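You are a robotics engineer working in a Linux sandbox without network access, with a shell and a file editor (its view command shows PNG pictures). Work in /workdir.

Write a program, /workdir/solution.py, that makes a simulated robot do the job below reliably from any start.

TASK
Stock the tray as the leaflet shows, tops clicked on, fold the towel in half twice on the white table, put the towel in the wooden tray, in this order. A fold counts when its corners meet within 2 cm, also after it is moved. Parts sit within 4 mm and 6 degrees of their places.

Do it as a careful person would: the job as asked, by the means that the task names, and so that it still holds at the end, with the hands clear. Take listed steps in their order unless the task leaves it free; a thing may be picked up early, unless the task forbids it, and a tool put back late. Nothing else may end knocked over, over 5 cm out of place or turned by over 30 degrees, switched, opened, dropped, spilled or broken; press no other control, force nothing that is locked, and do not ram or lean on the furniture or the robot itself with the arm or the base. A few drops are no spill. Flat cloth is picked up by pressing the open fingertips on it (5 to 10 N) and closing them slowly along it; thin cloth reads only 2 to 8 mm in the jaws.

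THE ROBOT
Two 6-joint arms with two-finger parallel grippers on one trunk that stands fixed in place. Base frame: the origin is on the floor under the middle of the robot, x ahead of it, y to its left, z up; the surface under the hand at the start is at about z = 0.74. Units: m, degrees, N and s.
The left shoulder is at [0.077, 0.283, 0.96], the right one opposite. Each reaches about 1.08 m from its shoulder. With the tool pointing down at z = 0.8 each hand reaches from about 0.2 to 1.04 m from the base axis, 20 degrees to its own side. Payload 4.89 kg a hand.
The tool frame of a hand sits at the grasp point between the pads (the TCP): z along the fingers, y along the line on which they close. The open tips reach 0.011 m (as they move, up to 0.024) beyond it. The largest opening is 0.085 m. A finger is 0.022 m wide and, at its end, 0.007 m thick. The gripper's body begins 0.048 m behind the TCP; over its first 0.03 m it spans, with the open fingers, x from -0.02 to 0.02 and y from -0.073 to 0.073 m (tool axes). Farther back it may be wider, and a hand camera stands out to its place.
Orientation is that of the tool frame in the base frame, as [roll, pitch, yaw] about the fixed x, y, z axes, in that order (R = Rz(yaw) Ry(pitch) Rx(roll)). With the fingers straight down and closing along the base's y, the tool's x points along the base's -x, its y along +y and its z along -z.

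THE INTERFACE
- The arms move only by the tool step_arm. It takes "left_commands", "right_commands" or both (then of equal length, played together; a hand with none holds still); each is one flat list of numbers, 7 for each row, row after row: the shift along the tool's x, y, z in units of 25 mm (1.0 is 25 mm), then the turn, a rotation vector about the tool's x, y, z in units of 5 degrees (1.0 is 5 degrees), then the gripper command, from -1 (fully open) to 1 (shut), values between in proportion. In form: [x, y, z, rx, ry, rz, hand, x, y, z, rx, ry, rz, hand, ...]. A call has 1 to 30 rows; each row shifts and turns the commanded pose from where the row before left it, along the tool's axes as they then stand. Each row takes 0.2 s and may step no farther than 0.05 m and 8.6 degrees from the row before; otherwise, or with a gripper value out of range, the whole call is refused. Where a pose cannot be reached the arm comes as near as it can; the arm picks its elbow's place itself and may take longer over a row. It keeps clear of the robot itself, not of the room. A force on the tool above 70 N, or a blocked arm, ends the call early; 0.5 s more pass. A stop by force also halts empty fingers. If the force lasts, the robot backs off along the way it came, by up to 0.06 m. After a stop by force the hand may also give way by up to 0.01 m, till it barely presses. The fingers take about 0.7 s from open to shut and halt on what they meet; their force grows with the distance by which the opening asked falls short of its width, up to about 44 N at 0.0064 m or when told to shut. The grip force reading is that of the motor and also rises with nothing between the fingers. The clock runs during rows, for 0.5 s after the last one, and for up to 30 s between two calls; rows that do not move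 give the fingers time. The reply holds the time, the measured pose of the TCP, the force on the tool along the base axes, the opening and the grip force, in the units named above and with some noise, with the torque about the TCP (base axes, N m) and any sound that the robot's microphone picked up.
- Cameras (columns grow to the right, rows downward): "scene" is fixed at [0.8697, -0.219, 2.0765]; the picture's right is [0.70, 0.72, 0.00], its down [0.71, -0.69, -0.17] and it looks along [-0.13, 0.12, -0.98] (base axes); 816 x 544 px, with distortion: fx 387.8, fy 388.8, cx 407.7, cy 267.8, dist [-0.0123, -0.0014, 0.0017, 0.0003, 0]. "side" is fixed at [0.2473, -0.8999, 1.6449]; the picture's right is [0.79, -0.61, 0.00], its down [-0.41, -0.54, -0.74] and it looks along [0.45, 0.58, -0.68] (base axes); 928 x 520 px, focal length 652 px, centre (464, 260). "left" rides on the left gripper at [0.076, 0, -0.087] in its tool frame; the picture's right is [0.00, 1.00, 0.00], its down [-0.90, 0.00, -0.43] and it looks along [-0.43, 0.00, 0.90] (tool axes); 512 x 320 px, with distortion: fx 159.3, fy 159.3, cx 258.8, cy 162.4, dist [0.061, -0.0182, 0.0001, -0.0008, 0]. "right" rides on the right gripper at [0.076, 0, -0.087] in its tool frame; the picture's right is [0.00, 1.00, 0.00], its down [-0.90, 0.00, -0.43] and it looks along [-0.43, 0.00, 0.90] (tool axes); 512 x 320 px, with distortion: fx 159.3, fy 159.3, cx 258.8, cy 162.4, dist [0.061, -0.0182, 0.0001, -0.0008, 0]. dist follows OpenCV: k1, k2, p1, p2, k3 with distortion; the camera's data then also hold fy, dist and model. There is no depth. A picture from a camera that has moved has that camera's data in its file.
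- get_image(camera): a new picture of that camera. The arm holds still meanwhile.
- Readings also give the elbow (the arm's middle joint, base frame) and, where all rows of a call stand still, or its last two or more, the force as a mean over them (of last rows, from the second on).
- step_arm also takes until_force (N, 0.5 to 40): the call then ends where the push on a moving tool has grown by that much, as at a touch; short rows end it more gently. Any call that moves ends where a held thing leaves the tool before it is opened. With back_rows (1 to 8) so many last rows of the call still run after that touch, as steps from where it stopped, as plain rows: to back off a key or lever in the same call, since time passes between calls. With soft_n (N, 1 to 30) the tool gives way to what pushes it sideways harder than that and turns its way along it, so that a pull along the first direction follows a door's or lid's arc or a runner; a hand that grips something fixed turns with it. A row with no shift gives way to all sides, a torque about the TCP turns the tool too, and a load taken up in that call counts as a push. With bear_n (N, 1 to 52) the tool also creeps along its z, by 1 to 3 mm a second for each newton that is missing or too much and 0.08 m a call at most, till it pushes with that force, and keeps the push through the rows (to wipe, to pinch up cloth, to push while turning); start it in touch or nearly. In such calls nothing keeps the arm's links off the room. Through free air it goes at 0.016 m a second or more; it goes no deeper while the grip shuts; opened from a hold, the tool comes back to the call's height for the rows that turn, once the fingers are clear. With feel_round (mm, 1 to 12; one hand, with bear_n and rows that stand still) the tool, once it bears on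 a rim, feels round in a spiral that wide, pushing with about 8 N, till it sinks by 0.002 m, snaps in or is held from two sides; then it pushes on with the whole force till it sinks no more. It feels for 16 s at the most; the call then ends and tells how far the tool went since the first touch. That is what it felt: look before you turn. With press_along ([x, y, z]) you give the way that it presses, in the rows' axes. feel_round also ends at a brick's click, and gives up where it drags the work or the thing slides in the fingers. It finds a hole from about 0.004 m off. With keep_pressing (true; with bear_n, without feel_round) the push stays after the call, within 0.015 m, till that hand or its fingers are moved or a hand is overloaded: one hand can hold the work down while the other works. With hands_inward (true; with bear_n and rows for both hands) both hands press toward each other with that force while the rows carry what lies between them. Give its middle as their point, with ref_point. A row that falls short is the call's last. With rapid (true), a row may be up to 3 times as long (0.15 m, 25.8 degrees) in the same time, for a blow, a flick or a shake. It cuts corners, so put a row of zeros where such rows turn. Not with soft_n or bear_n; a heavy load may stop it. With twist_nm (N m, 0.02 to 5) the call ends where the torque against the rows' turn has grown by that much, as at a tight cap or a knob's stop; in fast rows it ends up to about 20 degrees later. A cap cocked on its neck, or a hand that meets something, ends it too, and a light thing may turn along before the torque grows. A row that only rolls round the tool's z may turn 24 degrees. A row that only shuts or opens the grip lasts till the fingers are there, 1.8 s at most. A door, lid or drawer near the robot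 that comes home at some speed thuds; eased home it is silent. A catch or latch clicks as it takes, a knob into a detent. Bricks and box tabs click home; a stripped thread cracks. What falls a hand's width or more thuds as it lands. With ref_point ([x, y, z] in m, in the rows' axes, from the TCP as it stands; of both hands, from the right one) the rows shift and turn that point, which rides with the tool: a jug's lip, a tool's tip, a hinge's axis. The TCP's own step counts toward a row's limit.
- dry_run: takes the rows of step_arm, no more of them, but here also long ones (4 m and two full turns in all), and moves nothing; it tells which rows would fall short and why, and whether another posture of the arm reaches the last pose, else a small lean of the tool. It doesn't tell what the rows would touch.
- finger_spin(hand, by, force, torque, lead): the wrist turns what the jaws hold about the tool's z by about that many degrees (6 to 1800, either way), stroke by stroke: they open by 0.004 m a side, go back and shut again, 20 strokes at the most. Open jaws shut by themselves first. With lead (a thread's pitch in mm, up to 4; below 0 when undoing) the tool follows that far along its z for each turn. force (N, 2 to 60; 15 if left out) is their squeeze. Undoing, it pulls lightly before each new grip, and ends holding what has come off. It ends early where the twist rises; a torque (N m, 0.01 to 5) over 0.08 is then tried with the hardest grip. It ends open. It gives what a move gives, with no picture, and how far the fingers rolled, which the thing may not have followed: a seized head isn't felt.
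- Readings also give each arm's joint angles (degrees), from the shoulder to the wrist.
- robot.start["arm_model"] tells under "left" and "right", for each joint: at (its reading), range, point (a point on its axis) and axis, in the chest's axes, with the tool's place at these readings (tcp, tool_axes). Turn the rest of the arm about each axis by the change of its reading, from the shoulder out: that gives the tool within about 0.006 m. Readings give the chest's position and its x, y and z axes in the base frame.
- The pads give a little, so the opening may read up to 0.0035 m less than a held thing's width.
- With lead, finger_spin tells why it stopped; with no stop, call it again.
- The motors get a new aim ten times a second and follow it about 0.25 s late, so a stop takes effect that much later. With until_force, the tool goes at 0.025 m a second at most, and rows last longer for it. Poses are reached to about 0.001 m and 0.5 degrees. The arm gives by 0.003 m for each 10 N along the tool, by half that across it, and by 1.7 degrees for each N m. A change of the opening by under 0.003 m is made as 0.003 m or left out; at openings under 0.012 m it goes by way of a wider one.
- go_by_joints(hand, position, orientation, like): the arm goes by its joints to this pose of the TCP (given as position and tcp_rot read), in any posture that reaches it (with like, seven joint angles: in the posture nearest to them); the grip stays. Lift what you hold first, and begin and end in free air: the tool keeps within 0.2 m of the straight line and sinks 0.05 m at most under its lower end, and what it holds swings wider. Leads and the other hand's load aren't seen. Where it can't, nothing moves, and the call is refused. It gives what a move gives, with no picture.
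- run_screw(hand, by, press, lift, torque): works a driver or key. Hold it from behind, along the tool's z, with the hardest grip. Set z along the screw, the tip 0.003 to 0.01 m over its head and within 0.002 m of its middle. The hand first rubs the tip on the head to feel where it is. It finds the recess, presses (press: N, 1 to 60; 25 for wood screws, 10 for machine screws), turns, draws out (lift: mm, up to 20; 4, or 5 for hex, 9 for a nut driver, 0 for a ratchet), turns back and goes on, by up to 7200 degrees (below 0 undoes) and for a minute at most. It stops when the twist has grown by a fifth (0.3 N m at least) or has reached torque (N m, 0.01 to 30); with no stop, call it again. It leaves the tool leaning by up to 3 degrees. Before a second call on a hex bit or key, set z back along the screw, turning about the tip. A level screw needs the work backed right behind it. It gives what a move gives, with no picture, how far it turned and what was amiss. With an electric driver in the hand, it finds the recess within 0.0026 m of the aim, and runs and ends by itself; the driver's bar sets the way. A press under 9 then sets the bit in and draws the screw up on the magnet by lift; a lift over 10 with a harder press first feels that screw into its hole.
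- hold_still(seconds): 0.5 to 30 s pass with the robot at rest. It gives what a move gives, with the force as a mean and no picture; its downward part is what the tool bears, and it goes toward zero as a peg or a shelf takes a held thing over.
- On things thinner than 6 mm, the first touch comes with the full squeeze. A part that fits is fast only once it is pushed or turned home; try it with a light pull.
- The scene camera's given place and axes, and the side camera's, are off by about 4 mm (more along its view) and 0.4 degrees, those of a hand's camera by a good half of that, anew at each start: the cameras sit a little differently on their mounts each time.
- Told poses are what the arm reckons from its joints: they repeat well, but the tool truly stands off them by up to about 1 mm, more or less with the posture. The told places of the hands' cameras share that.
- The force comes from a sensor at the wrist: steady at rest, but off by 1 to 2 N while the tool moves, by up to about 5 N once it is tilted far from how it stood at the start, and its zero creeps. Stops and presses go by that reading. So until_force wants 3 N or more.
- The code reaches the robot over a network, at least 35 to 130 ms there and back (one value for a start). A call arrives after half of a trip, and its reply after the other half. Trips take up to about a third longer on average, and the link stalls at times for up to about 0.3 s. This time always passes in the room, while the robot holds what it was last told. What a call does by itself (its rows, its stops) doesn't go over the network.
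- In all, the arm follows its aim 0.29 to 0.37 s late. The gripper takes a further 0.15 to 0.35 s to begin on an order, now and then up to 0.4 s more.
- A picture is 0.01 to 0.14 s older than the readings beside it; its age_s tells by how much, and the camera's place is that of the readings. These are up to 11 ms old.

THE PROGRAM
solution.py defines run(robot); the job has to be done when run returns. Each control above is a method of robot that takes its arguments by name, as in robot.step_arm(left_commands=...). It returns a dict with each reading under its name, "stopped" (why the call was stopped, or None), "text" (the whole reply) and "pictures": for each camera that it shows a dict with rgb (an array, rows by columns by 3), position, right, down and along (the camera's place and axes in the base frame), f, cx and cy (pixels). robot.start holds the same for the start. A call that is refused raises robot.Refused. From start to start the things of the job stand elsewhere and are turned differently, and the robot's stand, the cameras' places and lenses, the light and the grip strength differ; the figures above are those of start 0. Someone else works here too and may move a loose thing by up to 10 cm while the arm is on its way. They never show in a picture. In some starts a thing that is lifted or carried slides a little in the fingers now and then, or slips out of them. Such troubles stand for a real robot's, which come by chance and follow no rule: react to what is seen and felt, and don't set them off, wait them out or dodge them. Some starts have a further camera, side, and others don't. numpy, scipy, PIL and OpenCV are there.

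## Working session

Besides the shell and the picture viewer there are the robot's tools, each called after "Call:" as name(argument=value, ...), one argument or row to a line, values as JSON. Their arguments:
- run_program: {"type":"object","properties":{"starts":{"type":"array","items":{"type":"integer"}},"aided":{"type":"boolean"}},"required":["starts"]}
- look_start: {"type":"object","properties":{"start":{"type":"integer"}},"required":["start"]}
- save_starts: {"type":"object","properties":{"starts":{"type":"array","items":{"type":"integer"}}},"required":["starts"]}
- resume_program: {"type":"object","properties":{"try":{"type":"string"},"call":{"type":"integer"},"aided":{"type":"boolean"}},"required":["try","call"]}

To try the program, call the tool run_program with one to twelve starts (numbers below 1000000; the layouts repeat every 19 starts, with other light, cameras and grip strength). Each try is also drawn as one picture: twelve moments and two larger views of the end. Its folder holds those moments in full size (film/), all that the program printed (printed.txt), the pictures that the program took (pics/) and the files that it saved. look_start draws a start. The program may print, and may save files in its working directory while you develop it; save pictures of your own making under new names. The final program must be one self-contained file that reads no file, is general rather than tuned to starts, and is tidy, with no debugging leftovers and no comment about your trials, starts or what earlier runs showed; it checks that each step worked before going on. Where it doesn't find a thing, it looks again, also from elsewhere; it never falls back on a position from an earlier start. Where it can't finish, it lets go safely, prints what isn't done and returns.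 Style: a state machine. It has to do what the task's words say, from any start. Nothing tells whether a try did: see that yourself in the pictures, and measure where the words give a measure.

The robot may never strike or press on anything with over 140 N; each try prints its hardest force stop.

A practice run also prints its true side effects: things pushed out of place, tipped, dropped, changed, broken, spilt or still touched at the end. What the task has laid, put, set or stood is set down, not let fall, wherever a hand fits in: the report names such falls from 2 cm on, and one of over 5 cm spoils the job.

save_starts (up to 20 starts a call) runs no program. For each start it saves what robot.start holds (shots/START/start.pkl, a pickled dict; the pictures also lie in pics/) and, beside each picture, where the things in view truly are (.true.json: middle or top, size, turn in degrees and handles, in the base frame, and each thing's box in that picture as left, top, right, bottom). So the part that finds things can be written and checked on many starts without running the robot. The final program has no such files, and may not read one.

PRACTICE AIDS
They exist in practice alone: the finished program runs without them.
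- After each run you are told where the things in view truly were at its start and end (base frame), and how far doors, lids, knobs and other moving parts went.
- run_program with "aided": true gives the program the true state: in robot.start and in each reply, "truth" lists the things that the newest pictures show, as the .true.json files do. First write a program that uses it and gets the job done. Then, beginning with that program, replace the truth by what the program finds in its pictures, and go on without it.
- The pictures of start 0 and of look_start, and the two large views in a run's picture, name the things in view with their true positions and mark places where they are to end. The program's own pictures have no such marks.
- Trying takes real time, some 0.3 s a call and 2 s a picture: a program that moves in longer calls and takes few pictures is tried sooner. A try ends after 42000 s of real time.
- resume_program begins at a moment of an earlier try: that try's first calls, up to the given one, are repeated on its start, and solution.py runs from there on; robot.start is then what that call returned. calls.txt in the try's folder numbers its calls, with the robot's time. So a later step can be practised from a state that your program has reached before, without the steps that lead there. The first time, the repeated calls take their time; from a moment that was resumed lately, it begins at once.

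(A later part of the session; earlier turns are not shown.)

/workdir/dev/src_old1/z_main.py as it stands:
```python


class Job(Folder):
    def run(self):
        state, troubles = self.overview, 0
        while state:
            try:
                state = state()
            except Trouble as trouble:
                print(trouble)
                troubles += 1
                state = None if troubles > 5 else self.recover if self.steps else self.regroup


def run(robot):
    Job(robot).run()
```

```bash
cd /workdir && cat dev/src/e_worker.py dev/src/f_cloth.py dev/src/z_main.py
```

```text
# ---------------------------------------------------------------- looking, going, taking and setting down

ORIGIN = np.zeros(3), np.eye(3)


class Worker:
    def __init__(self, robot):
        self.rig, self.room = Rig(robot), None
        self.mount = {camera: np.zeros(6) for camera in ("left", "right", "scene", "side")}
        self.held, self.taken, self.fallen = dict.fromkeys(HANDS), {}, set()

    def view(self, camera):
        view = View(self.rig.picture(camera), self.mount[camera])
        for hand in HANDS:
            pose, spheres = self.rig.pose(hand), hand_spheres(min(self.rig.width(hand), OPEN))
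            view.hide(carried(spheres[:-5] if hand == camera else spheres, pose) + [0, 0, 0, 0.002])
            if hand != camera:
                view.hide(arm_spheres(hand, pose) + [0, 0, 0, 0.008])
        return view

    def bulk(self, hand, opening=0.0):
        """The spheres of a hand and of what it holds, in tool axes."""
        spheres = hand_spheres(min(max(self.rig.width(hand), opening), OPEN))
        return spheres if self.held[hand] is None else np.vstack([spheres, self.held[hand].spheres()])

    def travel(self, opening=None, **goals):
        """Takes the named hands to their poses over whatever is in the way; an idle hand makes room first."""
        ways = {hand: self.room.way(hand, self.rig.pose(hand), goal, self.bulk(hand, opening or 0.0), bool(self.held[hand]))
                for hand, goal in goals.items()}
        for hand, way in ways.items():
            idle, there = OTHER[hand], whole_arm(OTHER[hand], self.rig.pose(OTHER[hand]))
            if idle not in goals and goals[hand] is not PARKED[hand] and effort(self.rig.pose(idle), PARKED[idle]) > 0.5 \
                    and min(between(whole_arm(hand, pose), there) for pose in sweep(way, 12)) < 0.1:
                self.travel(**{idle: PARKED[idle]})
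        openings = {}
        for hand in ways if opening else ():
            if opening > self.rig.opening[hand] and ways[hand][0][0][2] > self.rig.pose(hand)[0][2] + 0.01:
                self.rig.go(hand, ways[hand].pop(0))
            openings[hand] = opening
        self.follow(ways, openings)

    def follow(self, ways, openings):
        def short():
            return max(np.linalg.norm(self.rig.pose(hand)[0] - way[-1][0]) for hand, way in ways.items())

        stopped = self.rig.move(ways, 0.7 if any(self.held[hand] for hand in ways) else 1.0, openings, rest=1)
        if not stopped and short() > 0.002:
            stopped = self.rig.settle(ways)
        if stopped or short() > 0.012:
            raise Trouble(f"a hand did not get where it should ({stopped})")

    def safe(self, hand, p, R=None):
        """The pose at p, raised till it is well clear of everything."""
        for rise in np.arange(0, 0.2, 0.02):
            pose = leaning(hand, p + rise * UP, 0) if R is None else (p + rise * UP, R)
            if self.room.clearance(hand, [pose], hand_spheres(OPEN)) > 0.025:
                return pose
        return PARKED[hand]

    def examine(self, hand, part, like, opening=OPEN):
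        """Looks at a part from close above and corrects its pose. Returns whether it is there."""
        room = self.room
        for _ in range(3):
            point = part.point(part.kind.telling) if part.upright or part.name == "pourer" else part.middle()
            distance = 0.17 if part.lying and part.name != "pourer" else 0.125
            self.travel(opening, **{hand: room.lookout(hand, point, like, opening, distance)})
            view = self.view(hand)
            if part not in room.loose:
                seen = fit_part([view], part.name, [(part.foot, turn(UP, yaw)) for yaw in range(0, 60 if part.name == "top" else 1, 10)], 0.008)
            elif part.name == "pourer":
                chart = Chart(point - 0.045, point + 0.045, 0.001)
                plug = chart.peaks(likeness("pourer", chart, view)[0] * chart.near(point, 0.025))[0][1]
                seen = fit_part([view], "pourer", resting("pourer", room.ground(plug)), 0.0024)
            else:
                seen = fit_part([view], part.name, resting(part.name, room.ground(point), part.name in self.fallen), 0.02)
            if seen.score < part.kind.sure:
                return False
            off = apart(seen.foot, part.foot)
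            part.foot, part.axes, part.score = seen.foot, seen.axes, seen.score
            if off < (0.005 if part.name in self.fallen else 0.015):
                break
        return True

    def has(self, hand):
        """Whether the hand still holds its part."""
        return self.held[hand] is not None and self.rig.width(hand) > self.taken[hand].width / 2

    def lower(self, hand, pose):
        """Goes down to a pose, slowly at the end, till something bears. Returns how far above the pose that was."""
        if not self.rig.go(hand, raised(pose, 0.004), pace=0.1, until_force=5):
            self.rig.go(hand, raised(pose, -0.009), pace=0.03, until_force=4)
        return self.rig.pose(hand)[0][2] - pose[0][2]

    def shut_on(self, hand, part, grasp):
        """Shuts the jaws on a part and notes how it sits in them."""
        self.rig.grip(hand, 0.0)
        if not grasp.width - 0.0055 < self.rig.width(hand) < grasp.width + 0.003:
            self.rig.grip(hand, grasp.opening)
            raise Trouble(f"the {part.name} is not in the jaws")
        held = part.moved(self.rig.pose(hand), ORIGIN)
        self.held[hand] = Part(part.name, held.foot * [1, 0, 1], frame(held.axes[:, 2] * [1, 0, 1]))
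        self.taken[hand] = grasp

    def take(self, hand, part, grasp):
        self.travel(grasp.opening, **{hand: raised(grasp.pose, part.posts()[:, 3].max() + 0.04 - grasp.pose[0][2])})
        if self.rig.go(hand, grasp.pose, pace=0.1, until_force=6, rest=1):
            self.rig.shift(hand, 0.05 * UP)
            raise Trouble(f"the fingers met something on the way to the {part.name}")
        self.shut_on(hand, part, grasp)
        self.room.loose.remove(part)

    def let_go(self, hand):
        """Opens the hand a little and returns the part as it then stands."""
        part = self.held[hand].moved(ORIGIN, self.rig.pose(hand))
        self.rig.grip(hand, self.rig.width(hand) + 0.016, rows=2)
        self.held[hand] = None
        return part


# ---------------------------------------------------------------- seeing the towel

LONG, SHORT, CHECK = 0.44, 0.293, 0.0493
LONG_MARGINS, SHORT_MARGINS = (0.0075, 0.039), (0.015, 0.0305)     # from an edge to the first stripe along it
PATTERNS = [(a, b)[::order] for a in LONG_MARGINS for b in SHORT_MARGINS for order in (1, -1)]


def redness(colours):
    """0 off the towel's stripes, about 0.5 on them and 1 where they cross."""
    excess = (colours[..., 0] - colours[..., 1]) / (colours[..., :2].sum(-1) + 0.03)
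    return np.float32(tints(colours)["towel"] * np.interp(excess, [0.04, 0.15, 0.55], [0, 0.5, 1]))


def largest(mask, link):
    """The largest patch of a mask, its pieces linked over the kernel link."""
    count, labels, stats, _ = cv2.connectedComponentsWithStats(cv2.dilate(np.uint8(mask), link))
    return mask & (labels == 1 + stats[1:, cv2.CC_STAT_AREA].argmax()) if count > 1 else mask


def edge_ways(outward):
    """The ways out over the two edges of a corner that points toward this bearing."""
    return np.array([heading(outward + a)[:2] for a in (-45, 45)])


@dataclass
class Corner:
    point: np.ndarray
    pattern: tuple      # the margins at the edges to the right and to the left of the way in which it points
    flaw: float         # the area (mm2) on which the stripes are not as on a flat corner

    @property
    def neat(self):
        return self.flaw < 70


class Cloth:
    """The towel as a view sees it lying round a point."""

    def __init__(self, view, point, reach=0.2):
        self.chart, self.z = Chart(point - reach, point + reach, 0.001), point[2]
        colours, self.seen = self.chart.draw(view, self.z)
        self.red = redness(colours) * self.seen
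        stripes = largest(cv2.morphologyEx(np.uint8(self.red > 0.22), cv2.MORPH_OPEN, self.chart.disc(0.002)) > 0, self.chart.disc(0.004))
        _, _, stats, middles = cv2.connectedComponentsWithStats(np.uint8(stripes & (self.red > 0.72)))
        self.crossings = self.chart.low + middles[1:][stats[1:, cv2.CC_STAT_AREA] > 70, ::-1] * self.chart.step
        self.points = self.chart.xy[stripes]
        if len(self.crossings) < 3:
            raise Trouble("the towel is not where it should be")

    def extreme(self, outward):
        """The red point that stands out farthest toward this bearing."""
        return at(self.points[np.argsort(self.points @ heading(outward)[:2])[-12:]].mean(0), self.z)

    def outline(self, outward):
        """The corner of all that is red, for cloth that lies about square to the table."""
        near = self.points[np.linalg.norm(self.points - self.extreme(outward)[:2], axis=1) < 0.065]
        signs = np.sign(heading(outward)[:2])
        return at(np.sort(near * signs, axis=0)[-10:].mean(0) * signs, self.z)

    def crossing(self, near):
        return self.crossings[np.linalg.norm(self.crossings - near, axis=1).argmin()]

    def fit(self, crossing, outward, pattern, border):
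        """The corner of this pattern beyond a crossing. border: the width that is to be bare round it."""
        ways = edge_ways(outward)
        steps = np.array([crossing - self.crossing(crossing - CHECK * way) for way in ways]) / CHECK
        if np.linalg.norm(steps - ways, axis=1).max() > 0.5 or min(pattern) < 0:
            return Corner(self.extreme(outward), pattern, np.inf)
        point = crossing + pattern @ unit(steps)
        inside = np.stack(np.meshgrid(*[np.arange(-border, a + CHECK + 0.008, 0.001) for a in pattern]), -1)
        off = np.abs((inside - pattern + CHECK / 2) % CHECK - CHECK / 2).min(-1)
        places = crossing + (pattern - inside) @ steps
        red, seen = self.chart.read(self.red, places) > 0.25, self.chart.read(self.seen, places) > 0.5
        wrong = np.where(red, (off > 0.0115) | (inside.min(-1) < -0.003), (off < 0.005) & (inside.min(-1) > 0.003) & seen)
        return Corner(at(point, self.z), pattern, np.count_nonzero(wrong))

    def corner(self, outward):
        """The corner of a single layer that points toward this bearing."""
        crossing = self.crossings[(self.crossings @ heading(outward)[:2]).argmax()]
        best = min((self.fit(crossing, outward, pattern, 0.02) for pattern in PATTERNS), key=lambda corner: corner.flaw)
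        return best if best.neat else Corner(self.extreme(180 + (outward - 180) * 2 / 3), best.pattern, best.flaw)

    def stacked(self, outward):
        """The corner of several layers that points toward this bearing. Its stripes may be five times as flawed."""
        point, ways = self.outline(outward), edge_ways(outward)
        crossing = self.crossing(point[:2] - 0.037 * ways.sum(0))
        pattern = tuple(ways @ (point[:2] - crossing))
        corner = self.fit(crossing, outward, pattern, 0.02)
        return Corner(point, pattern, corner.flaw / 5)

    def uppermost(self, outward, near, pattern):
        """The corner of the uppermost layer, which has this pattern and lies near that point."""
        return self.fit(self.crossing(near[:2] - pattern @ edge_ways(outward)), outward, pattern, 0.0)

    def flattened(self, outward, near, pattern):
        """Where a corner that is held up near that point would lie flat, told from a crossing well inside it."""
        inner = near[:2] - (np.array(pattern) + CHECK) @ edge_ways(outward)
        return near + at(self.crossing(inner) - inner, 0)


def hanging(view, top):
    """The rays to the stripes of the cloth that hangs from top, and where they pass its plumb line; None if it is not seen."""
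    red = cv2.morphologyEx(np.uint8((redness(view.rgb / view.white) > 0.1) * view.free), cv2.MORPH_OPEN, np.ones((2, 2)))
    rays, ahead = view.rays(np.dstack(np.indices(red.shape, float)[::-1])), at(top - view.position, 0)
    points = view.position + rays * (ahead @ ahead / np.maximum(rays @ ahead, 1e-6))[..., None]
    cloth = largest((red > 0) & (np.linalg.norm((points - top)[..., :2], axis=-1) < 0.13) & (points[..., 2] > top[2] - 0.55), np.ones((25, 25)))
    return points[cloth] if np.count_nonzero(cloth) > 100 else None


def lowest_end(views, top):
    """Where the stripes of the cloth that hangs from top end, and how wide each view sees it just above."""
    rows, ends, widths = list(0.05 * np.c_[np.eye(2), top[:2]]), [], []
    for view in views:
        points = hanging(view, top)
        if points is None:
            return None, []
        end = points[np.argsort(points[:, 2])[:15]].mean(0)
        across = unit(np.cross(UP, end - view.position))
        rows.append([*across[:2], across @ end])
        ends.append(end)
        widths.append(np.ptp(points[points[:, 2] < end[2] + 0.03] @ across))
    xy = np.linalg.lstsq(np.array(rows)[:, :2], np.array(rows)[:, 2], rcond=None)[0]
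    heights = [v.position[2] + (end - v.position)[2] * apart(xy, v.position) / apart(end, v.position) for v, end in zip(views, ends)]
    return at(xy, np.median(heights)), widths


# ---------------------------------------------------------------- the whole job

PATIENCE = 14       # troubles borne in the stocking, and as many again with the towel


class Job(Folder):
    def run(self):
        state, troubles, rounds = self.overview, Counter(), Counter()
        while state:
            try:
                rounds[state.__name__] += 1
                if rounds[state.__name__] > {"uncover": 4, "make_room": 6}.get(state.__name__, 80):
                    raise Trouble(f"{state.__name__} does not help")
                state = state()
            except (Trouble, self.rig.robot.Refused) as trouble:
                print(trouble)
                troubles[bool(self.steps)] += 1
                if troubles[bool(self.steps)] > PATIENCE:
                    return self.give_up()
                state = self.regroup if not self.steps else self.overview if state in (self.overview, self.calibrate) else self.recover

    def give_up(self):
        """Lets go safely and tells what is not done."""
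        undone = [f"the {name} for well {well + 1}" for name, well in self.steps] + ["a fold of the towel"] * (2 - self.folds)
        print("Not done: " + ", ".join(undone + ["the towel in the tray"]))
        for hand in HANDS if self.room else ():
            try:
                if self.has(hand):
                    self.set_down(hand)
                elif self.holds(hand):
                    self.lay_heap(hand, self.spot(0.2))
                self.travel(OPEN, **{hand: PARKED[hand]})
            except (Trouble, self.rig.robot.Refused) as trouble:
                print(trouble)


def run(robot):
    Job(robot).run()
```

```bash
cd /workdir && cat dev/src/g_clothworker.py dev/hooks.py
```

```text
# ---------------------------------------------------------------- handling the towel

OUTWARD = {"left": 135, "right": 225}
HANG_Z, DIP = 1.53, 50


def level_grip(swing, camera):
    """Fingers ahead, swung to the left by swing, one over the other; camera: 1 if it is on their left, else -1."""
    return turn(UP, swing) @ np.c_[camera * LEFT, camera * UP, AHEAD]


def upright_grip(yaw, lean):
    """The grip that has the fingers down, with this yaw and leaning to the left, when it is dipped by 90 degrees."""
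    return turn(LEFT, -90) @ turn(AHEAD, lean) @ tool(yaw)


FACE_GRIPS = {hand: level_grip(-15 * SIDE[hand], SIDE[hand]) for hand in HANDS}
TIP_GRIPS = {hand: upright_grip(-50 * SIDE[hand], -12 * SIDE[hand]) for hand in HANDS}


def tipped(point, R, opening=0.0):
    """The pose in which the tip of the lower finger is at the point."""
    return point + R[:, 1] * np.sign(R[2, 1]) * opening / 2 - R[:, 2] * tip_reach(opening), R


def reaching(hand, point, swing, back=0.0, pitch=77):
    """The pose with nearly level fingers that stands back from a point."""
    R = tool(azimuth(hand, point) + (swing - 10) * SIDE[hand], pitch)
    return point - back * R[:, 2], R


class ClothWorker(Worker):
    """The moves that the towel needs. They are made in the free lane between the tray and the holder."""

    def __init__(self, robot):
        super().__init__(robot)
        self.grips, self.lines = {}, {}

    def spot(self, ahead, across=0.0, height=0.0):
        """A point given from the middle of the lane at the table's front edge."""
        room = self.room
        middle = room.tray[1] + TRAY[1] / 2 + 0.21
        return np.array([room.table[0] - TABLE[0] / 2 + ahead, middle + across, TABLE_Z + height])

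    def holds(self, hand):
        return self.rig.opening[hand] == 0 and self.rig.width(hand) > 0.0007

    def tip(self, hand):
        p, R = self.rig.pose(hand)
        return p + R[:, 2] * tip_reach(0)

    def both(self, *stages, **options):
        """Moves the hands together through stages, each a pose for every moving hand."""
        return self.rig.move({hand: [stage[hand] for stage in stages] for hand in stages[0]}, **options)

    def carry(self, *stages, **options):
        stopped = self.both(*stages, **options)
        if stopped or not all(self.holds(hand) for hand in stages[0]):
            raise Trouble(f"the towel got away on its way ({stopped})")

    def lifted(self, hands, z):
        return {hand: raised(self.rig.pose(hand), max(z - self.rig.pose(hand)[0][2], 0)) for hand in hands}

    def cloths(self, points, reach=0.2):
        """Looks straight down on the towel round a point with each hand."""
        aside = max(0.34 - apart(*points.values()), 0) / 2 if len(points) > 1 else 0.0
        self.both(self.lifted(points, 0.86),
                  {hand: leaning(hand, at(p + [CAMERA[0], aside * SIDE[hand], 0], 0.94), 0) for hand, p in points.items()}, rest=1)
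        return {hand: Cloth(self.view(hand), p, reach) for hand, p in points.items()}

    def pinch(self, hand, point, yaw, opening, top):
        """Presses the open fingertips on cloth that lies no higher than top, and closes them along it."""
        rig = self.rig
        p, R = leaning(hand, at(point, TABLE_Z + 0.08), yaw)
        pose = at(point, TABLE_Z + 0.011 * abs(R[2, 0]) + opening / 2 * abs(R[2, 1])) - R[:, 2] * tip_reach(opening), R
        self.both(self.lifted([hand], 0.86), {hand: raised(pose, top + 0.04)}, {hand: raised(pose, top)}, openings={hand: opening}, rest=1)
        rig.go(hand, raised(pose, -0.004), pace=0.08, until_force=4)
        rig.play({hand: [rig.pose(hand)] * 11}, {hand: np.r_[opening, np.linspace(opening, 0, 8), 0, 0]}, bear_n=7, press_along=(-R[2]).tolist())
        return self.holds(hand)

    def pinch_up(self):
        """Pinches the towel, wherever and however it lies. Returns the hand that has it."""
        room = self.room
        self.travel(OPEN, **{hand: self.safe(hand, self.spot(0.2, 0.22 * SIDE[hand], 0.3)) for hand in HANDS})
        chart = Chart(room.table - TABLE / 2, room.table + TABLE / 2, 0.004)
        mask = towel_mask(chart, [self.view(camera) for camera in (*HANDS, "scene")], TABLE_Z + 0.02)
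        for part in room.loose:
            mask &= ~chart.near(part.middle(), 0.04)
        depth = cv2.distanceTransform(np.pad(np.uint8(mask), 1), cv2.DIST_L2, 3)[1:-1, 1:-1] * chart.step
        for level, xy in chart.peaks(depth, 12, 0.03):
            for hand in sorted(HANDS, key=lambda hand: -SIDE[hand] * (xy[1] - self.spot(0, -0.14)[1])):
                yaw = azimuth(hand, xy)
                poses = [leaning(hand, at(xy, z), yaw) for z in (0.89, TRAY_TOP + 0.03)]
                if level > 0.02 and room.clearance(hand, poses, hand_spheres(0.05), towel=False) > 0.005:
                    self.travel(**{hand: poses[0], OTHER[hand]: PARKED[OTHER[hand]]})
                    if not self.pinch(hand, xy, yaw, 0.05, 0.06):
                        raise Trouble("the towel did not come up in the jaws")
                    return hand
        raise Trouble("no place is seen at which the towel can be taken")

    def lay_heap(self, hand, point):
        """Lets the towel that hangs from a hand sink onto this point, and lets go of it."""
        high = leaning(hand, at(point, 1.33))
        self.rig.go(hand, within(hand, self.lifted([hand], 1.33)[hand]), high, pace=0.4, rest=4)
        self.rig.go(hand, leaning(hand, at(point, 0.85)), pace=0.35)
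        self.rig.grip(hand, 0.05)
        self.rig.shift(hand, 0.06 * UP)

    def press_on(self, points, yaw=0):
        """Sets shut fingertips on the cloth at these points."""
        poses = {hand: tipped(p, turn(UP, yaw) @ turn(AHEAD, -12 * SIDE[hand]) @ tool()) for hand, p in points.items()}
        self.both(self.lifted(points, 0.83), *({hand: raised(pose, z) for hand, pose in poses.items()} for z in (0.05, 0.012)),
                  openings=dict.fromkeys(points, 0.0), rest=1)
        self.both({hand: raised(pose, -0.01) for hand, pose in poses.items()}, pace=0.06, until_force=3)
        self.rig.play({hand: [self.rig.pose(hand)] * 5 for hand in points}, bear_n=4)

    def slide(self, points, goals):
        """Slides the towel so that its near corners go from points to goals."""
        self.press_on({hand: p + [0.055, -0.035 * SIDE[hand], 0] for hand, p in points.items()})
        self.both({hand: (self.rig.pose(hand)[0] + at(goals[hand] - p, 0), self.rig.pose(hand)[1]) for hand, p in points.items()},
                  pace=0.25, bear_n=4, rest=1)

    def bring_out(self, points, goals, find):
        """Slides the near corners over the table's edge. Returns where find(cloth, hand) then sees them."""
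        for _ in range(4):
            self.slide(points, goals)
            points = {hand: find(cloth, hand) for hand, cloth in self.cloths(goals).items()}
            if all((np.abs(p - goals[hand])[:2] < [0.004, 0.015]).all() for hand, p in points.items()):
                return points
        raise Trouble("the towel does not slide to the table's edge")

    def stage(self, ahead, height, dip, opening=0.0):
        """The poses with the lower fingertips at this place, each hand on its line and with its grip, dipped as far as it can be."""
        options = [{hand: tipped(self.spot(ahead, 0, height) * [1, 0, 1] + self.lines[hand] * LEFT, turn(LEFT, dip + change) @ grip, opening)
                    for hand, grip in self.grips.items()} for change in sorted(range(-24, 25, 3), key=abs)]
        return next((poses for poses in options if all(posture(hand, pose, 32, 159) for hand, pose in poses.items())), options[0])

    def scoop(self, lines):
        """Takes cloth that stands over the table's edge by its faces, from below. Returns whether each hand has it."""
        rig, self.grips, self.lines, face = self.rig, FACE_GRIPS, lines, -0.005
        self.both(self.lifted(HANDS, 0.86), self.stage(-0.04, 0.07, DIP + 10, OPEN), self.stage(-0.04, 0.0, DIP, OPEN),
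                  openings=dict.fromkeys(HANDS, OPEN), rest=1)
        self.both(self.stage(-0.036, -0.033, DIP, OPEN), self.stage(face - 0.008, -0.033, DIP, OPEN), pace=0.3)
        if self.both(self.stage(face, -0.033, DIP, OPEN), pace=0.05, until_force=4):
            face -= 0.006
            self.both(self.stage(face, -0.033, DIP, OPEN))
        self.both(self.stage(face, 0.009, DIP, OPEN), self.stage(0.005, 0.011, DIP, OPEN), pace=0.15)
        widths = np.r_[np.linspace(OPEN, 0, 8)[1:], 0, 0]
        rig.play({hand: [self.stage(0.005, 0.011, DIP, w)[hand] for w in widths] for hand in HANDS}, dict.fromkeys(HANDS, widths))
        return all(self.holds(hand) for hand in HANDS)

    def let_slide(self, away):
        """Raises the upper fingers and draws the lower ones from under the cloth."""
        rig, widths = self.rig, np.array([0.01, 0.02, 0.03, 0.03])
        rig.play({hand: [tipped(self.tip(hand), rig.pose(hand)[1], w) for w in (0, *widths[:-1])] for hand in HANDS}, dict.fromkeys(HANDS, widths))
        self.both({hand: (rig.pose(hand)[0] + away, rig.pose(hand)[1]) for hand in HANDS}, pace=0.25)

    def stretch(self, most):
        """Draws the hands apart till the cloth between them is just straight. Returns how far apart they are then."""
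        rig = self.rig

        def spread(gap):
            more = (gap - apart(self.tip("left"), self.tip("right"))) / 2
            return {hand: (rig.pose(hand)[0] + more * SIDE[hand] * LEFT, rig.pose(hand)[1]) for hand in HANDS}

        self.both(spread(most), pace=0.08, until_force=3)
        self.carry(spread(apart(self.tip("left"), self.tip("right")) - 0.004), pace=0.1)
        self.lines = {hand: self.tip(hand)[1] for hand in HANDS}
        return self.lines["left"] - self.lines["right"]

    def drape(self, hang, height):
        """Lowers the hanging towel before the table's edge and draws it over the edge, till the hands are far out at this height."""
        self.carry(self.stage(-0.035, hang + 0.06, 90), pace=0.4, rest=3)
        self.carry(self.stage(-0.035, 0.18, 90), self.stage(0.07, 0.14, 90), self.stage(0.2, height + 0.03, 90), self.stage(0.285, height, 90),
                   pace=0.33, rest=1)


# ======== development hooks
import time as _time, pickle as _pickle, functools as _ft, os as _os, traceback as _tb
_LOG = open('log.txt', 'w'); _T0 = _time.time(); _J = []; _N = [0]; _LIMIT = [4200]
def log(*a):
    print(f'[{_time.time()-_T0:.0f}|{_J[0].rig.reply["time"] if _J else 0:.0f}|c{_N[0]}]', *a, file=_LOG, flush=True)
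def _mm(v): return np.round(np.array(v) * 1000, 1).tolist()
class _Robot:
    def __init__(s, r): s.r = r; s.start = r.start; s.truth = r.start.get('truth'); s.n = 0
    def __getattr__(s, k):
        f = getattr(s.r, k)
        def g(**kw):
            if _time.time() - _T0 > _LIMIT[0]: raise TimeoutError('dev time limit')
            r = f(**kw); _N[0] += 1
            if k == 'get_image':
                s.truth = r.get('truth'); s.n += 1
                return r
            extra = [l[:170] for l in r['text'].split('\n') if not l.startswith(('left_', 'right_', 'chest', 'time')) and 'joints allow' not in l and 'as was asked' not in l]
            opts = {a: b for a, b in kw.items() if 'commands' not in a and a != 'press_along'}
            hs = [h for h in HANDS if h + '_commands' in kw] or HANDS
            log('   ', k, len(kw.get(hs[0] + '_commands', [])) // 7, opts or '', *[f"{h[0].upper()} {_mm(r[h+'_position'])} F{r[h+'_contact_force']} w{r[h+'_width']*1000:.1f}" for h in hs], extra or '')
            return r
        return g
    Refused = property(lambda s: s.r.Refused)
def _wrap(cls, name, after=None):
    f = getattr(cls, name)
    @_ft.wraps(f)
    def g(self, *a, **k):
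        if after is None: log('STATE', name, getattr(self, 'steps', [])[:1])
        try: r = f(self, *a, **k)
        except Trouble as t:
            log('TROUBLE in', name, t); raise
        if after: after(self, r, *a, **k)
        return r
    setattr(cls, name, g)
_TN = {'oil': 'oil cruet', 'vinegar': 'vinegar cruet', 'salt': 'salt shaker', 'pepper': 'pepper shaker', 'top': 'shaker top', 'pourer': 'pourer'}
def _err(self, part):
    T = [t for t in (self.rig.robot.truth or []) if t['name'] == _TN[part.name] and 'centre' in t]
    if not T: return ''
    c = part.point(part.kind.shape.height / 2); t = min(T, key=lambda t: np.linalg.norm(c - t['centre']))
    return f"err {_mm(c - t['centre'])} tilt {t['tilt']}"
def _save_view(self, v, camera):
    k = self.rig.robot.n
    st = dict(v.__dict__); st['rgb'] = v.rgb.astype(np.uint8); st['free'] = v.free > 0; del st['slopes']
    st.update(camera=camera, poses={h: self.rig.pose(h) for h in HANDS}, widths={h: self.rig.width(h) for h in HANDS}, truth=self.rig.robot.truth)
    _os.makedirs('views', exist_ok=True); _pickle.dump(st, open(f'views/{k:03d}.pkl', 'wb')); log('    view', k, camera)
_wrap(Worker, 'view', _save_view)
_wrap(Worker, 'examine', lambda s, r, hand, part, *a, **k: log('  examine', hand, part.name, r, _mm(part.foot), f'dir {bearing(part.axes[:,2]):.0f} score {part.score:.2f}', _err(s, part)))
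_wrap(Worker, 'lower', lambda s, r, *a, **k: log('  lower', _mm(r)))
_wrap(Stocker, 'inventory', lambda s, r, views: log('  inventory', [(p.name, _mm(p.foot[:2]), round(float(p.score), 2)) for p in s.room.loose], 'tray', np.round(s.room.tray, 4), 'table', np.round(s.room.table, 4), {k: _mm(m) for k, m in s.mount.items()}))
def _towel():
    for t in _J[0].rig.robot.truth or []:
        if t['name'] == 'towel' and 'own_corners' in t: return np.array(t['own_corners'])
def _i(v): return np.round(np.array(v) * 1000).astype(int).tolist()
def _near(p):
    c = _towel()
    if c is None: return ''
    k = np.linalg.norm(c - p, axis=1).argmin(); return f'c{k} err {_i(p - c[k])}'
_wrap(Cloth, 'corner', lambda s, r, o: log('  corner', o, _i(r.point), r.pattern, 'flaw', r.flaw, _near(r.point)))
_wrap(Cloth, 'uppermost', lambda s, r, o, n, p: log('  uppermost', o, _i(r.point), _i(r.pattern), 'flaw', r.flaw, _near(r.point)))
_wrap(Cloth, 'stacked', lambda s, r, o: log('  stacked', o, _i(r.point), _i(r.pattern), 'flaw', r.flaw, _near(r.point)))
_wrap(Cloth, 'flattened', lambda s, r, o, n, p: log('  flattened', o, _i(r), 'near', _i(n), _near(r)))
_wrap(ClothWorker, 'stretch', lambda s, r, most: log('  stretch', _i(r)))
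_wrap(ClothWorker, 'pinch', lambda s, r, hand, p, *a: log('  pinch', hand, r, _i(p), _mm(s.rig.width(hand))))
_wrap(ClothWorker, 'scoop', lambda s, r, l: log('  scoop', r, [_mm(s.rig.width(h)) for h in HANDS]))
_le = lowest_end
def lowest_end(views, top):
    r = _le(views, top)
    if len(views) > 1: log('  lowest_end', r[0] is not None and (_i(r[0]), _i(top[2] - r[0][2]), _near(r[0])), _i(r[1]))
    return r
def _truth(self, *a):
    if not self.rig.robot.start.get('truth') and not _os.environ.get('PICS'): return
    for cam in ('scene', 'side'):
        if cam in self.rig.robot.start['pictures']:
            self.view(cam); c = _towel()
            if c is not None: break
    if c is None: return log('  TRUE none')
    hs = []
    for h in HANDS:
        if self.holds(h):
            d = c - self.tip(h); k = np.linalg.norm(d, axis=1).argmin(); hs.append(f'{h[0].upper()}:c{k}{_i(d[k] @ self.rig.pose(h)[1])}')
    log('  TRUE', str(_i(c - self.spot(0))).replace(' ', ''), *hs)
_TOWEL = 'hang take_tip lay_diagonal take_flap spread leave_flat take_edge lay_out fold_over turn_round stow finish uncover'.split()
for _n in STATES:
    if _n in _TOWEL: _wrap(Job, _n, _truth)
    _wrap(Job, _n)
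def _dump(job, name):
    room = dict(job.room.__dict__); room['loose'] = [p.__dict__ for p in room['loose']]; room['placed'] = {k: p.__dict__ for k, p in room['placed'].items()}
    rest = {k: v for k, v in job.__dict__.items() if k in ('fallen', 'grips', 'lines', 'holder', 'rounds', 'turns', 'folds', 'points', 'stack', 'neat')}
    cs = {k: {h: c.__dict__ for h, c in getattr(job, k).items()} for k in ('corners', 'under')}
    _pickle.dump(dict(room=room, mount=job.mount, steps=job.steps, opening=job.rig.opening, rest=rest, cs=cs), open(name, 'wb'))
def _load(job, name):
    d = _pickle.load(open(name, 'rb')); job.room = Room(None, None, None, None); job.room.__dict__.update(d['room'])
    job.room.loose = [Part(**p) for p in job.room.loose]; job.room.placed = {k: Part(**p) for k, p in job.room.placed.items()}
    job.mount, job.steps, job.rig.opening = d['mount'], d['steps'], d['opening']
    job.__dict__.update(d.get('rest', {}))
    for k, v in d.get('cs', {}).items(): setattr(job, k, {h: Corner(**c) for h, c in v.items()})
def _dumping(name):
    f = getattr(Job, name)
    @_ft.wraps(f)
    def g(self):
        _dump(self, f'state_{_N[0]}.pkl'); return f(self)
    setattr(Job, name, g)
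for _n in 'choose survey gather hang lay_diagonal spread take_edge lay_out check_fold turn_round stow'.split(): _dumping(_n)
def run(robot):
    job = Job(_Robot(robot)); _J.append(job)
    try: job.run()
    except Exception:
        log(_tb.format_exc()); print(_tb.format_exc()[-300:])
def _resume(robot, file, state, patience=1, prep=None):
    global PATIENCE
    PATIENCE = patience
    job = Job(_Robot(robot)); _J.append(job); _load(job, '/workdir/runs/' + file)
    job.rig.opening = {h: job.rig.width(h) if job.rig.width(h) > 0.012 else 0.0 for h in HANDS}
    if prep: prep(job)
    job.overview = getattr(job, state)
    try: job.run()
    except Exception:
        log(_tb.format_exc()); print(_tb.format_exc()[-300:])
```

```bash
cd /workdir && cat dev/src/h_stock.py
```

```text
# ---------------------------------------------------------------- stocking the tray

RIM = {"pourer": 0.0105, "top": 0.009}        # how far above its seat a part meets the rim; 0.02 at the wells
STEPS = [("oil", 0), ("vinegar", 1), ("pourer", 0), ("pourer", 1), ("salt", 2), ("pepper", 3), ("top", 2), ("top", 3)]
BEARERS = ["oil", "vinegar", "salt", "pepper"]
SEAT = {"pourer": 0.09, "top": 0.051}
SURVEY = {"left": [(-0.2, 0.46), (-0.02, 0.46), (0.13, 0.42), (0.13, 0.22), (-0.02, 0.2), (-0.2, 0.2), (-0.17, -0.08)],
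          "right": [(-0.17, -0.5), (-0.15, -0.3), (-0.02, -0.08)]}


class Stocker(ClothWorker):
    """The states that stock the tray. Each state is a method that returns the next one."""

    def __init__(self, robot):
        super().__init__(robot)
        self.steps, self.part, self.hand, self.clicks = list(STEPS), None, "left", 0

    def overview(self):
        self.rig.move({hand: [PARKED[hand]] for hand in HANDS}, openings=dict.fromkeys(HANDS, OPEN))
        for camera in ["scene", "scene"] + ["side"] * ("side" in self.rig.robot.start["pictures"]):
            view = self.view(camera)
            clear, table = find_table(view)
            found = [find_block(view, table, TRAY, range(-30, 31, 3)), find_block(view, table, HOLDER, range(-90, 90, 10)),
                     find_leaflet(view, table)]
            if clear > 0.3 and min(score for score, _ in found) > 0.4:
                self.room = Room(table, *(place for _, place in found))
                return self.calibrate
        raise Trouble("the table, the tray, the holder or the leaflet is not to be seen")

    def calibrate(self):
        """Finds the tray exactly, and with it how each camera sits on its mount."""
        room, scene = self.room, self.view("scene")
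        wells = (room.well(1, 0) + room.well(2, 0)) / 2
        rights = [self.safe("right", wells + offset, tool(yaw, pitch)) for offset, yaw, pitch in (
            ([-0.02, 0, 0.89], 0, 0), ([-0.05, 0, 0.88], 0, 35), ([-0.04, 0.02, 0.9], -80, 0), ([-0.04, -0.02, 0.9], 80, 0))]
        views = {hand: [] for hand in HANDS}
        for k, offset in enumerate(SURVEY["left"]):
            goals = {"left": self.safe("left", at(room.table + offset, 0.96)), "right": rights[k] if k < 4 else PARKED["right"]}
            self.travel(OPEN, **goals)
            for hand in HANDS[:2 if k < 4 else 1]:
                views[hand].append(self.view(hand))
        first, shifts = views["right"][0], square(0.03, 0.0015)
        room.tray[:2] += shifts[first.agreement(tray_outline(room.tray, first), shifts).argmax(), :2]
        x, share = fit_outline(views["right"], tray_outline, np.r_[room.tray, np.zeros(6)], np.r_[0.01, 0.01, 2, MOUNT_SPREAD],
                               (7, 5, 3, 2, 2), mounted=True)
        if share < 0.6:
            raise Trouble("the tray's wells are not clearly seen")
        room.table, room.tray, self.mount["right"] = room.table + x[:2] - room.tray[:2], x[:3], x[3:]
        shifts = np.arange(-0.035, 0.035, 0.001)[:, None] * AHEAD
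        room.table = room.table + shifts[sum(view.agreement(table_outline(room.table), shifts) for view in views["left"]).argmax(), :2]
        x, _ = fit_outline(views["left"], lambda x, view: joined(table_outline(x), tray_outline(room.tray, view)),
                           np.r_[room.table, np.zeros(6)], np.r_[0.01, 0.01, MOUNT_SPREAD], (6, 4, 2.5, 2), mounted=True)
        room.table, self.mount["left"] = x[:2], x[2:]
        self.mount["scene"], _ = fit_outline([scene], lambda x, view: joined(table_outline(room.table), tray_outline(room.tray, view)),
                                             np.zeros(6), 2 * MOUNT_SPREAD, (7, 5, 3, 2), mounted=True)
        room.holder, room.leaflet = find_block(scene, room.table, HOLDER, range(-90, 90, 5))[1], find_leaflet(scene, room.table)[1]
        return self.inventory(views["left"] + views["right"][:1])

    def survey(self):
        """Looks over the whole table anew."""
        views = []
        for k in range(len(SURVEY["left"])):
            goals = {hand: self.safe(hand, at(self.room.table + offsets[k], 0.96)) for hand, offsets in SURVEY.items() if k < len(offsets)}
            self.travel(OPEN, **{**PARKED, **goals})
            views += [self.view(hand) for hand in goals]
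        for view in views:
            for part in self.room.placed.values():
                view.hide(part.slices() + [0, 0, 0, 0.004])
        return self.inventory(views)

    def inventory(self, views):
        """Lists the towel and the parts that are still to be stocked; a doubtful one gets a close look."""
        room = self.room
        chart = Chart(room.table - TABLE / 2, room.table + TABLE / 2, 0.002)
        free = room.fixed_gap(chart.points(TABLE_Z + 0.01).reshape(-1, 3)).reshape(chart.xy.shape[:2]) > 0.002
        cloth = towel_mask(chart, views, TABLE_Z + 0.02)
        depth = cv2.distanceTransform(np.uint8(cloth), cv2.DIST_L2, 3)[::8, ::8] * chart.step
        tops = TABLE_Z + np.minimum(0.035 + depth[depth > 0], 0.07)
        room.towel, room.loose, spare = np.c_[chart.xy[::8, ::8][depth > 0], np.full(len(tops), 0.012), tops], [], {}
        for name in KINDS:
            wanted, allowed = sum(step[0] == name for step in self.steps), free.copy()
            for part in room.loose:
                allowed &= ~chart.near(part.middle(), 0.033 if name != "pourer" else 0.027)
            found = candidates(name, chart, views, allowed, room.ground, name in self.fallen) if wanted else []
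            room.loose, spare[name] = room.loose + found[:wanted], found[wanted:wanted + 3]
        doubtful = [part for part in room.loose if part.score < part.kind.sure + 0.08]
        while doubtful:
            part = doubtful.pop(0)
            hand = "left" if part.foot[1] > room.table[1] - 0.1 else "right"
            if not self.examine(hand, part, self.rig.pose(hand)[1]):
                room.loose.remove(part)
                room.loose += spare[part.name][:1]
                doubtful += spare[part.name][:1]
                del spare[part.name][:1]
        return self.choose

    def choose(self):
        """Decides which part comes next, and how it is got."""
        if not self.steps:
            return self.stocked
        room, name = self.room, self.steps[0][0]
        found = sorted((part for part in room.loose if part.name == name), key=lambda part: part.foot[1])
        bare = [part for part in found if part.lying and name != "pourer" or post_gap(at(part.middle(), TABLE_Z)[None], room.towel) > 0.012]
        for self.part in bare:
            if self.part.foot[1] < room.table[1] + 0.2 and room.final_grasp(self.part):
                return self.pick
            for self.hand in HANDS:
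                if room.plain_grasp(self.hand, self.part, tool()):
                    return self.fetch
        if bare:
            return self.make_room
        if found or name in self.fallen:
            return self.uncover
        self.fallen.add(name)
        raise Trouble(f"no {name} is to be seen")

    def make_room(self):
        """Sets aside the neighbour of a part that can't be taken."""
        for part in sorted(self.room.loose, key=lambda part: apart(part.middle(), self.part.middle()))[1:]:
            for self.hand in HANDS:
                if apart(part.middle(), self.part.middle()) < 0.16 and self.room.plain_grasp(self.hand, part, tool()):
                    self.part = part
                    return self.fetch
        raise Trouble(f"there is no room to take the {self.part.name}")

    def uncover(self):
        """Moves the towel to the freest place, for it may hide a part or lie against one."""
        room, hand = self.room, self.pinch_up()
        spots = Chart(room.table + [-0.24, -0.04], room.table + [0.14, 0.48], 0.02).points(TABLE_Z + 0.012).reshape(-1, 3)
        spots = spots[[bool(posture(hand, leaning(hand, at(spot, 1.33)))) for spot in spots]]
        self.lay_heap(hand, spots[room.free_gap(spots).argmax()])
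        return self.survey

    def seize(self, hand, plan):
        """Looks at the chosen part once more and takes it by the grasp that plan gives. Returns whether there was one."""
        part = self.part
        grasp = plan(part)
        if not self.examine(hand, part, grasp.pose[1], 0.06):
            raise Trouble(f"the {part.name} is not where it was")
        grasp = plan(part)
        if grasp:
            self.take(hand, part, grasp)
        return grasp is not None

    def fetch(self):
        """Takes a part that the right hand can't fit from where it is."""
        hand, like = self.hand, tool(azimuth(self.hand, self.part.foot))
        if not self.seize(hand, lambda part: self.room.plain_grasp(hand, part, like)):
            return self.choose
        return self.hand_over if self.part.upright or self.part.lying else self.turn_over

    def passing(self, giver):
        """The giver's pose in which its top faces the other hand, and that hand's orientation."""
        held, taker, spheres = self.held[giver], OTHER[giver], hand_spheres(0.064)
        tilt = turn(LEFT, -np.degrees(np.arctan2(held.axes[0, 2], held.axes[2, 2])))
        for ahead, z, y, yaw, pitch, roll, sign in product((0.1, 0.05, -0.02), (1.02, 1.08, 1.14), (0.0, 0.1, -0.1), (65, 75, 55), (70, 50),
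                                                           range(0, 360, 45), (1, -1)):
            axes, point = tool(-yaw * SIDE[giver], pitch) @ turn(UP, roll), at([max(self.spot(ahead)[0], 0.52), y], z)
            pose, R = (point - axes @ tilt @ held.foot, axes @ tilt), axes @ turn([1, sign, 0], 180)
            if self.room.clearance(giver, [pose], spheres, 22) > 0.02 \
                    and self.room.clearance(taker, [(point - back * R[:, 2], R) for back in (0.02, 0.1)], spheres, 22) > 0.02:
                return pose, R
        raise Trouble("there is no room to pass the top on")

    def turn_over(self):
        """Passes a top that lay on its head to the other hand, which takes it the right way up."""
        rig, giver, taker = self.rig, self.hand, OTHER[self.hand]
        pose, R = self.passing(giver)
        part = self.held[giver].moved(ORIGIN, pose)
        width, tips = part.kind.width, part.kind.tips
        there, ready = ((part.point(tips) - (tip_reach(width) + back) * R[:, 2], R) for back in (0.0, 0.08))
        self.travel(width + 0.022, **{taker: ready})
        self.follow({giver: self.room.way(giver, rig.pose(giver), pose, self.bulk(giver), True)}, {})
        if rig.go(taker, there, pace=0.15, until_force=6, rest=1):
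            rig.go(taker, ready)
            raise Trouble("the top could not be passed on")
        self.shut_on(taker, part, Grasp(pinching(part.foot, TABLE_Z + tips, azimuth(taker, part.foot), 0, width), width, width + 0.022))
        self.let_go(giver)
        rig.go(taker, ready, pace=0.4)
        self.travel(**{giver: PARKED[giver]})
        self.hand = taker
        return self.hand_over

    def hand_over(self):
        self.set_down(self.hand)
        return self.choose

    def set_down(self, hand):
        """Sets the held part down in a free place, turned as the right hand needs it."""
        room, (p, R) = self.room, self.taken[hand].pose
        part = self.held[hand].moved(ORIGIN, (p, R))
        spots = Chart(room.table + [-0.24, -0.12], room.table + [-0.02, 0.2], 0.02).points(TABLE_Z + 0.012).reshape(-1, 3)
        for spot in spots[np.argsort(0.1 * spots[:, 1] + 0.05 * spots[:, 0] - np.minimum(room.free_gap(spots), 0.08))][:40]:
            for T in (turn(UP, a) for a in sorted(range(-165, 181, 15), key=abs)):
                pose = at(spot, TABLE_Z) + T @ (p - room.ground(part.middle())), T @ R
                there = part.moved((p, R), pose)
                if room.clearance(hand, [raised(pose, 0.012), raised(pose, 0.12)], hand_spheres(part.kind.width + 0.016)) > 0.012 \
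                        and (there.upright or abs(bearing(there.axes[:, 2])) < 80) and room.final_grasp(there):
                    self.travel(**{hand: raised(pose, 0.02)})
                    self.lower(hand, pose)
                    if not self.has(hand):
                        raise Trouble(f"the {part.name} slipped from the jaws")
                    self.let_go(hand)
                    room.loose.append(there)
                    return
        raise Trouble("no free place to set a part down")

    def pick(self):
        return self.fit if self.seize("right", self.room.final_grasp) else self.choose

    def seat(self):
        """Where the foot of the next part belongs."""
        name, well = self.steps[0]
        return self.room.placed[BEARERS[well], well].point(SEAT[name]) if name in SEAT else self.room.well(well)

    def fit(self):
        """Puts the held part in its well or on its bearer."""
        rig, held, name = self.rig, self.held["right"], self.steps[0][0]
        pitch, rim = np.degrees(np.arctan2(-held.axes[0, 2], -held.axes[2, 2])), RIM.get(name, 0.02)
        R = tool(self.room.tray[2] + (0 if abs(pitch) > 25 else 90), pitch)
        self.travel(right=(self.seat() - R @ held.foot + (rim + 0.02) * UP, R))
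        self.clicks = rig.clicks
        for _ in range(3):
            pose = self.seat() - R @ held.foot, R
            rig.go("right", raised(pose, rim + 0.009), pace=0.2, rest=1)
            early = self.lower("right", pose)
            if abs(pitch) < 25 or early < 0.004 or abs(early - rim) < 0.0025 or not self.has("right"):
                break
            held.foot[2] += (early - rim) / np.cos(np.radians(pitch))       # it has slid along the fingers and met the rim
            rig.shift("right", 0.012 * UP)
        if name not in SEAT and early > 0.011 and self.has("right"):
            rig.press("right", 8, 1.0, feel_round=4)
        for force in {"pourer": (20, 35, 48), "top": (20,)}.get(name, ()):
            if rig.clicks == self.clicks and self.has("right"):
                rig.press("right", force, 2.4)
                rig.settle(["right"], 1)
        if not self.has("right") or rig.pose("right")[0][2] - pose[0][2] > (0.006 if name == "pourer" else 0.011):
            rig.shift("right", 0.03 * UP)
            raise Trouble(f"the {name} did not go into its place")
        self.let_go("right")
        return self.check

    def check(self):
        """A cruet or shaker has to be seen in its well; a top or pourer has to have clicked."""
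        room, step = self.room, self.steps[0]
        part = room.placed[step] = Part(step[0], self.seat(), np.eye(3))
        if part.name in SEAT:
            done = self.rig.clicks > self.clicks or self.press_home(part)
        else:
            done = self.examine("right", part, tool(90), 0.06) and apart(part.foot, self.seat()) < 0.004
        if not done:
            self.fallen.add(room.placed.pop(step).name)
            raise Trouble(f"the {part.name} is not fast in its place")
        self.steps.pop(0)
        return self.choose

    def press_home(self, part):
        """Presses on a top, or on a pourer's collar, with the fingertips. Returns whether it clicks."""
        rig, (opening, height) = self.rig, (0.0095, 0.021) if part.name == "pourer" else (0.0, TOP.height)
        pose = part.point(height + tip_reach(opening)), tool(self.room.tray[2] + 90)
        rig.shift("right", 0.05 * UP)
        rig.go("right", raised(pose, 0.05), opening=opening, rest=3)
        rig.go("right", raised(pose, 0.014), pace=0.2)
        if -0.004 < self.lower("right", pose) < 0.012:
            for force in (30, 42, 52):
                if rig.clicks == self.clicks:
                    rig.press("right", force, 2.4)
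        rig.shift("right", 0.05 * UP)
        return rig.clicks > self.clicks

    def recover(self):
        """Frees the hands before the table is looked over again. A part that was lost over its place is sought there first."""
        following = self.survey
        for hand in HANDS:
            if self.has(hand):
                self.set_down(hand)
            elif self.held[hand]:
                part, self.held[hand] = self.held[hand].moved(ORIGIN, self.rig.pose(hand)), None
                self.fallen.add(part.name)
                if apart(part.foot, self.seat()) < 0.015:
                    self.clicks, following = self.rig.clicks, self.check
        return following
```

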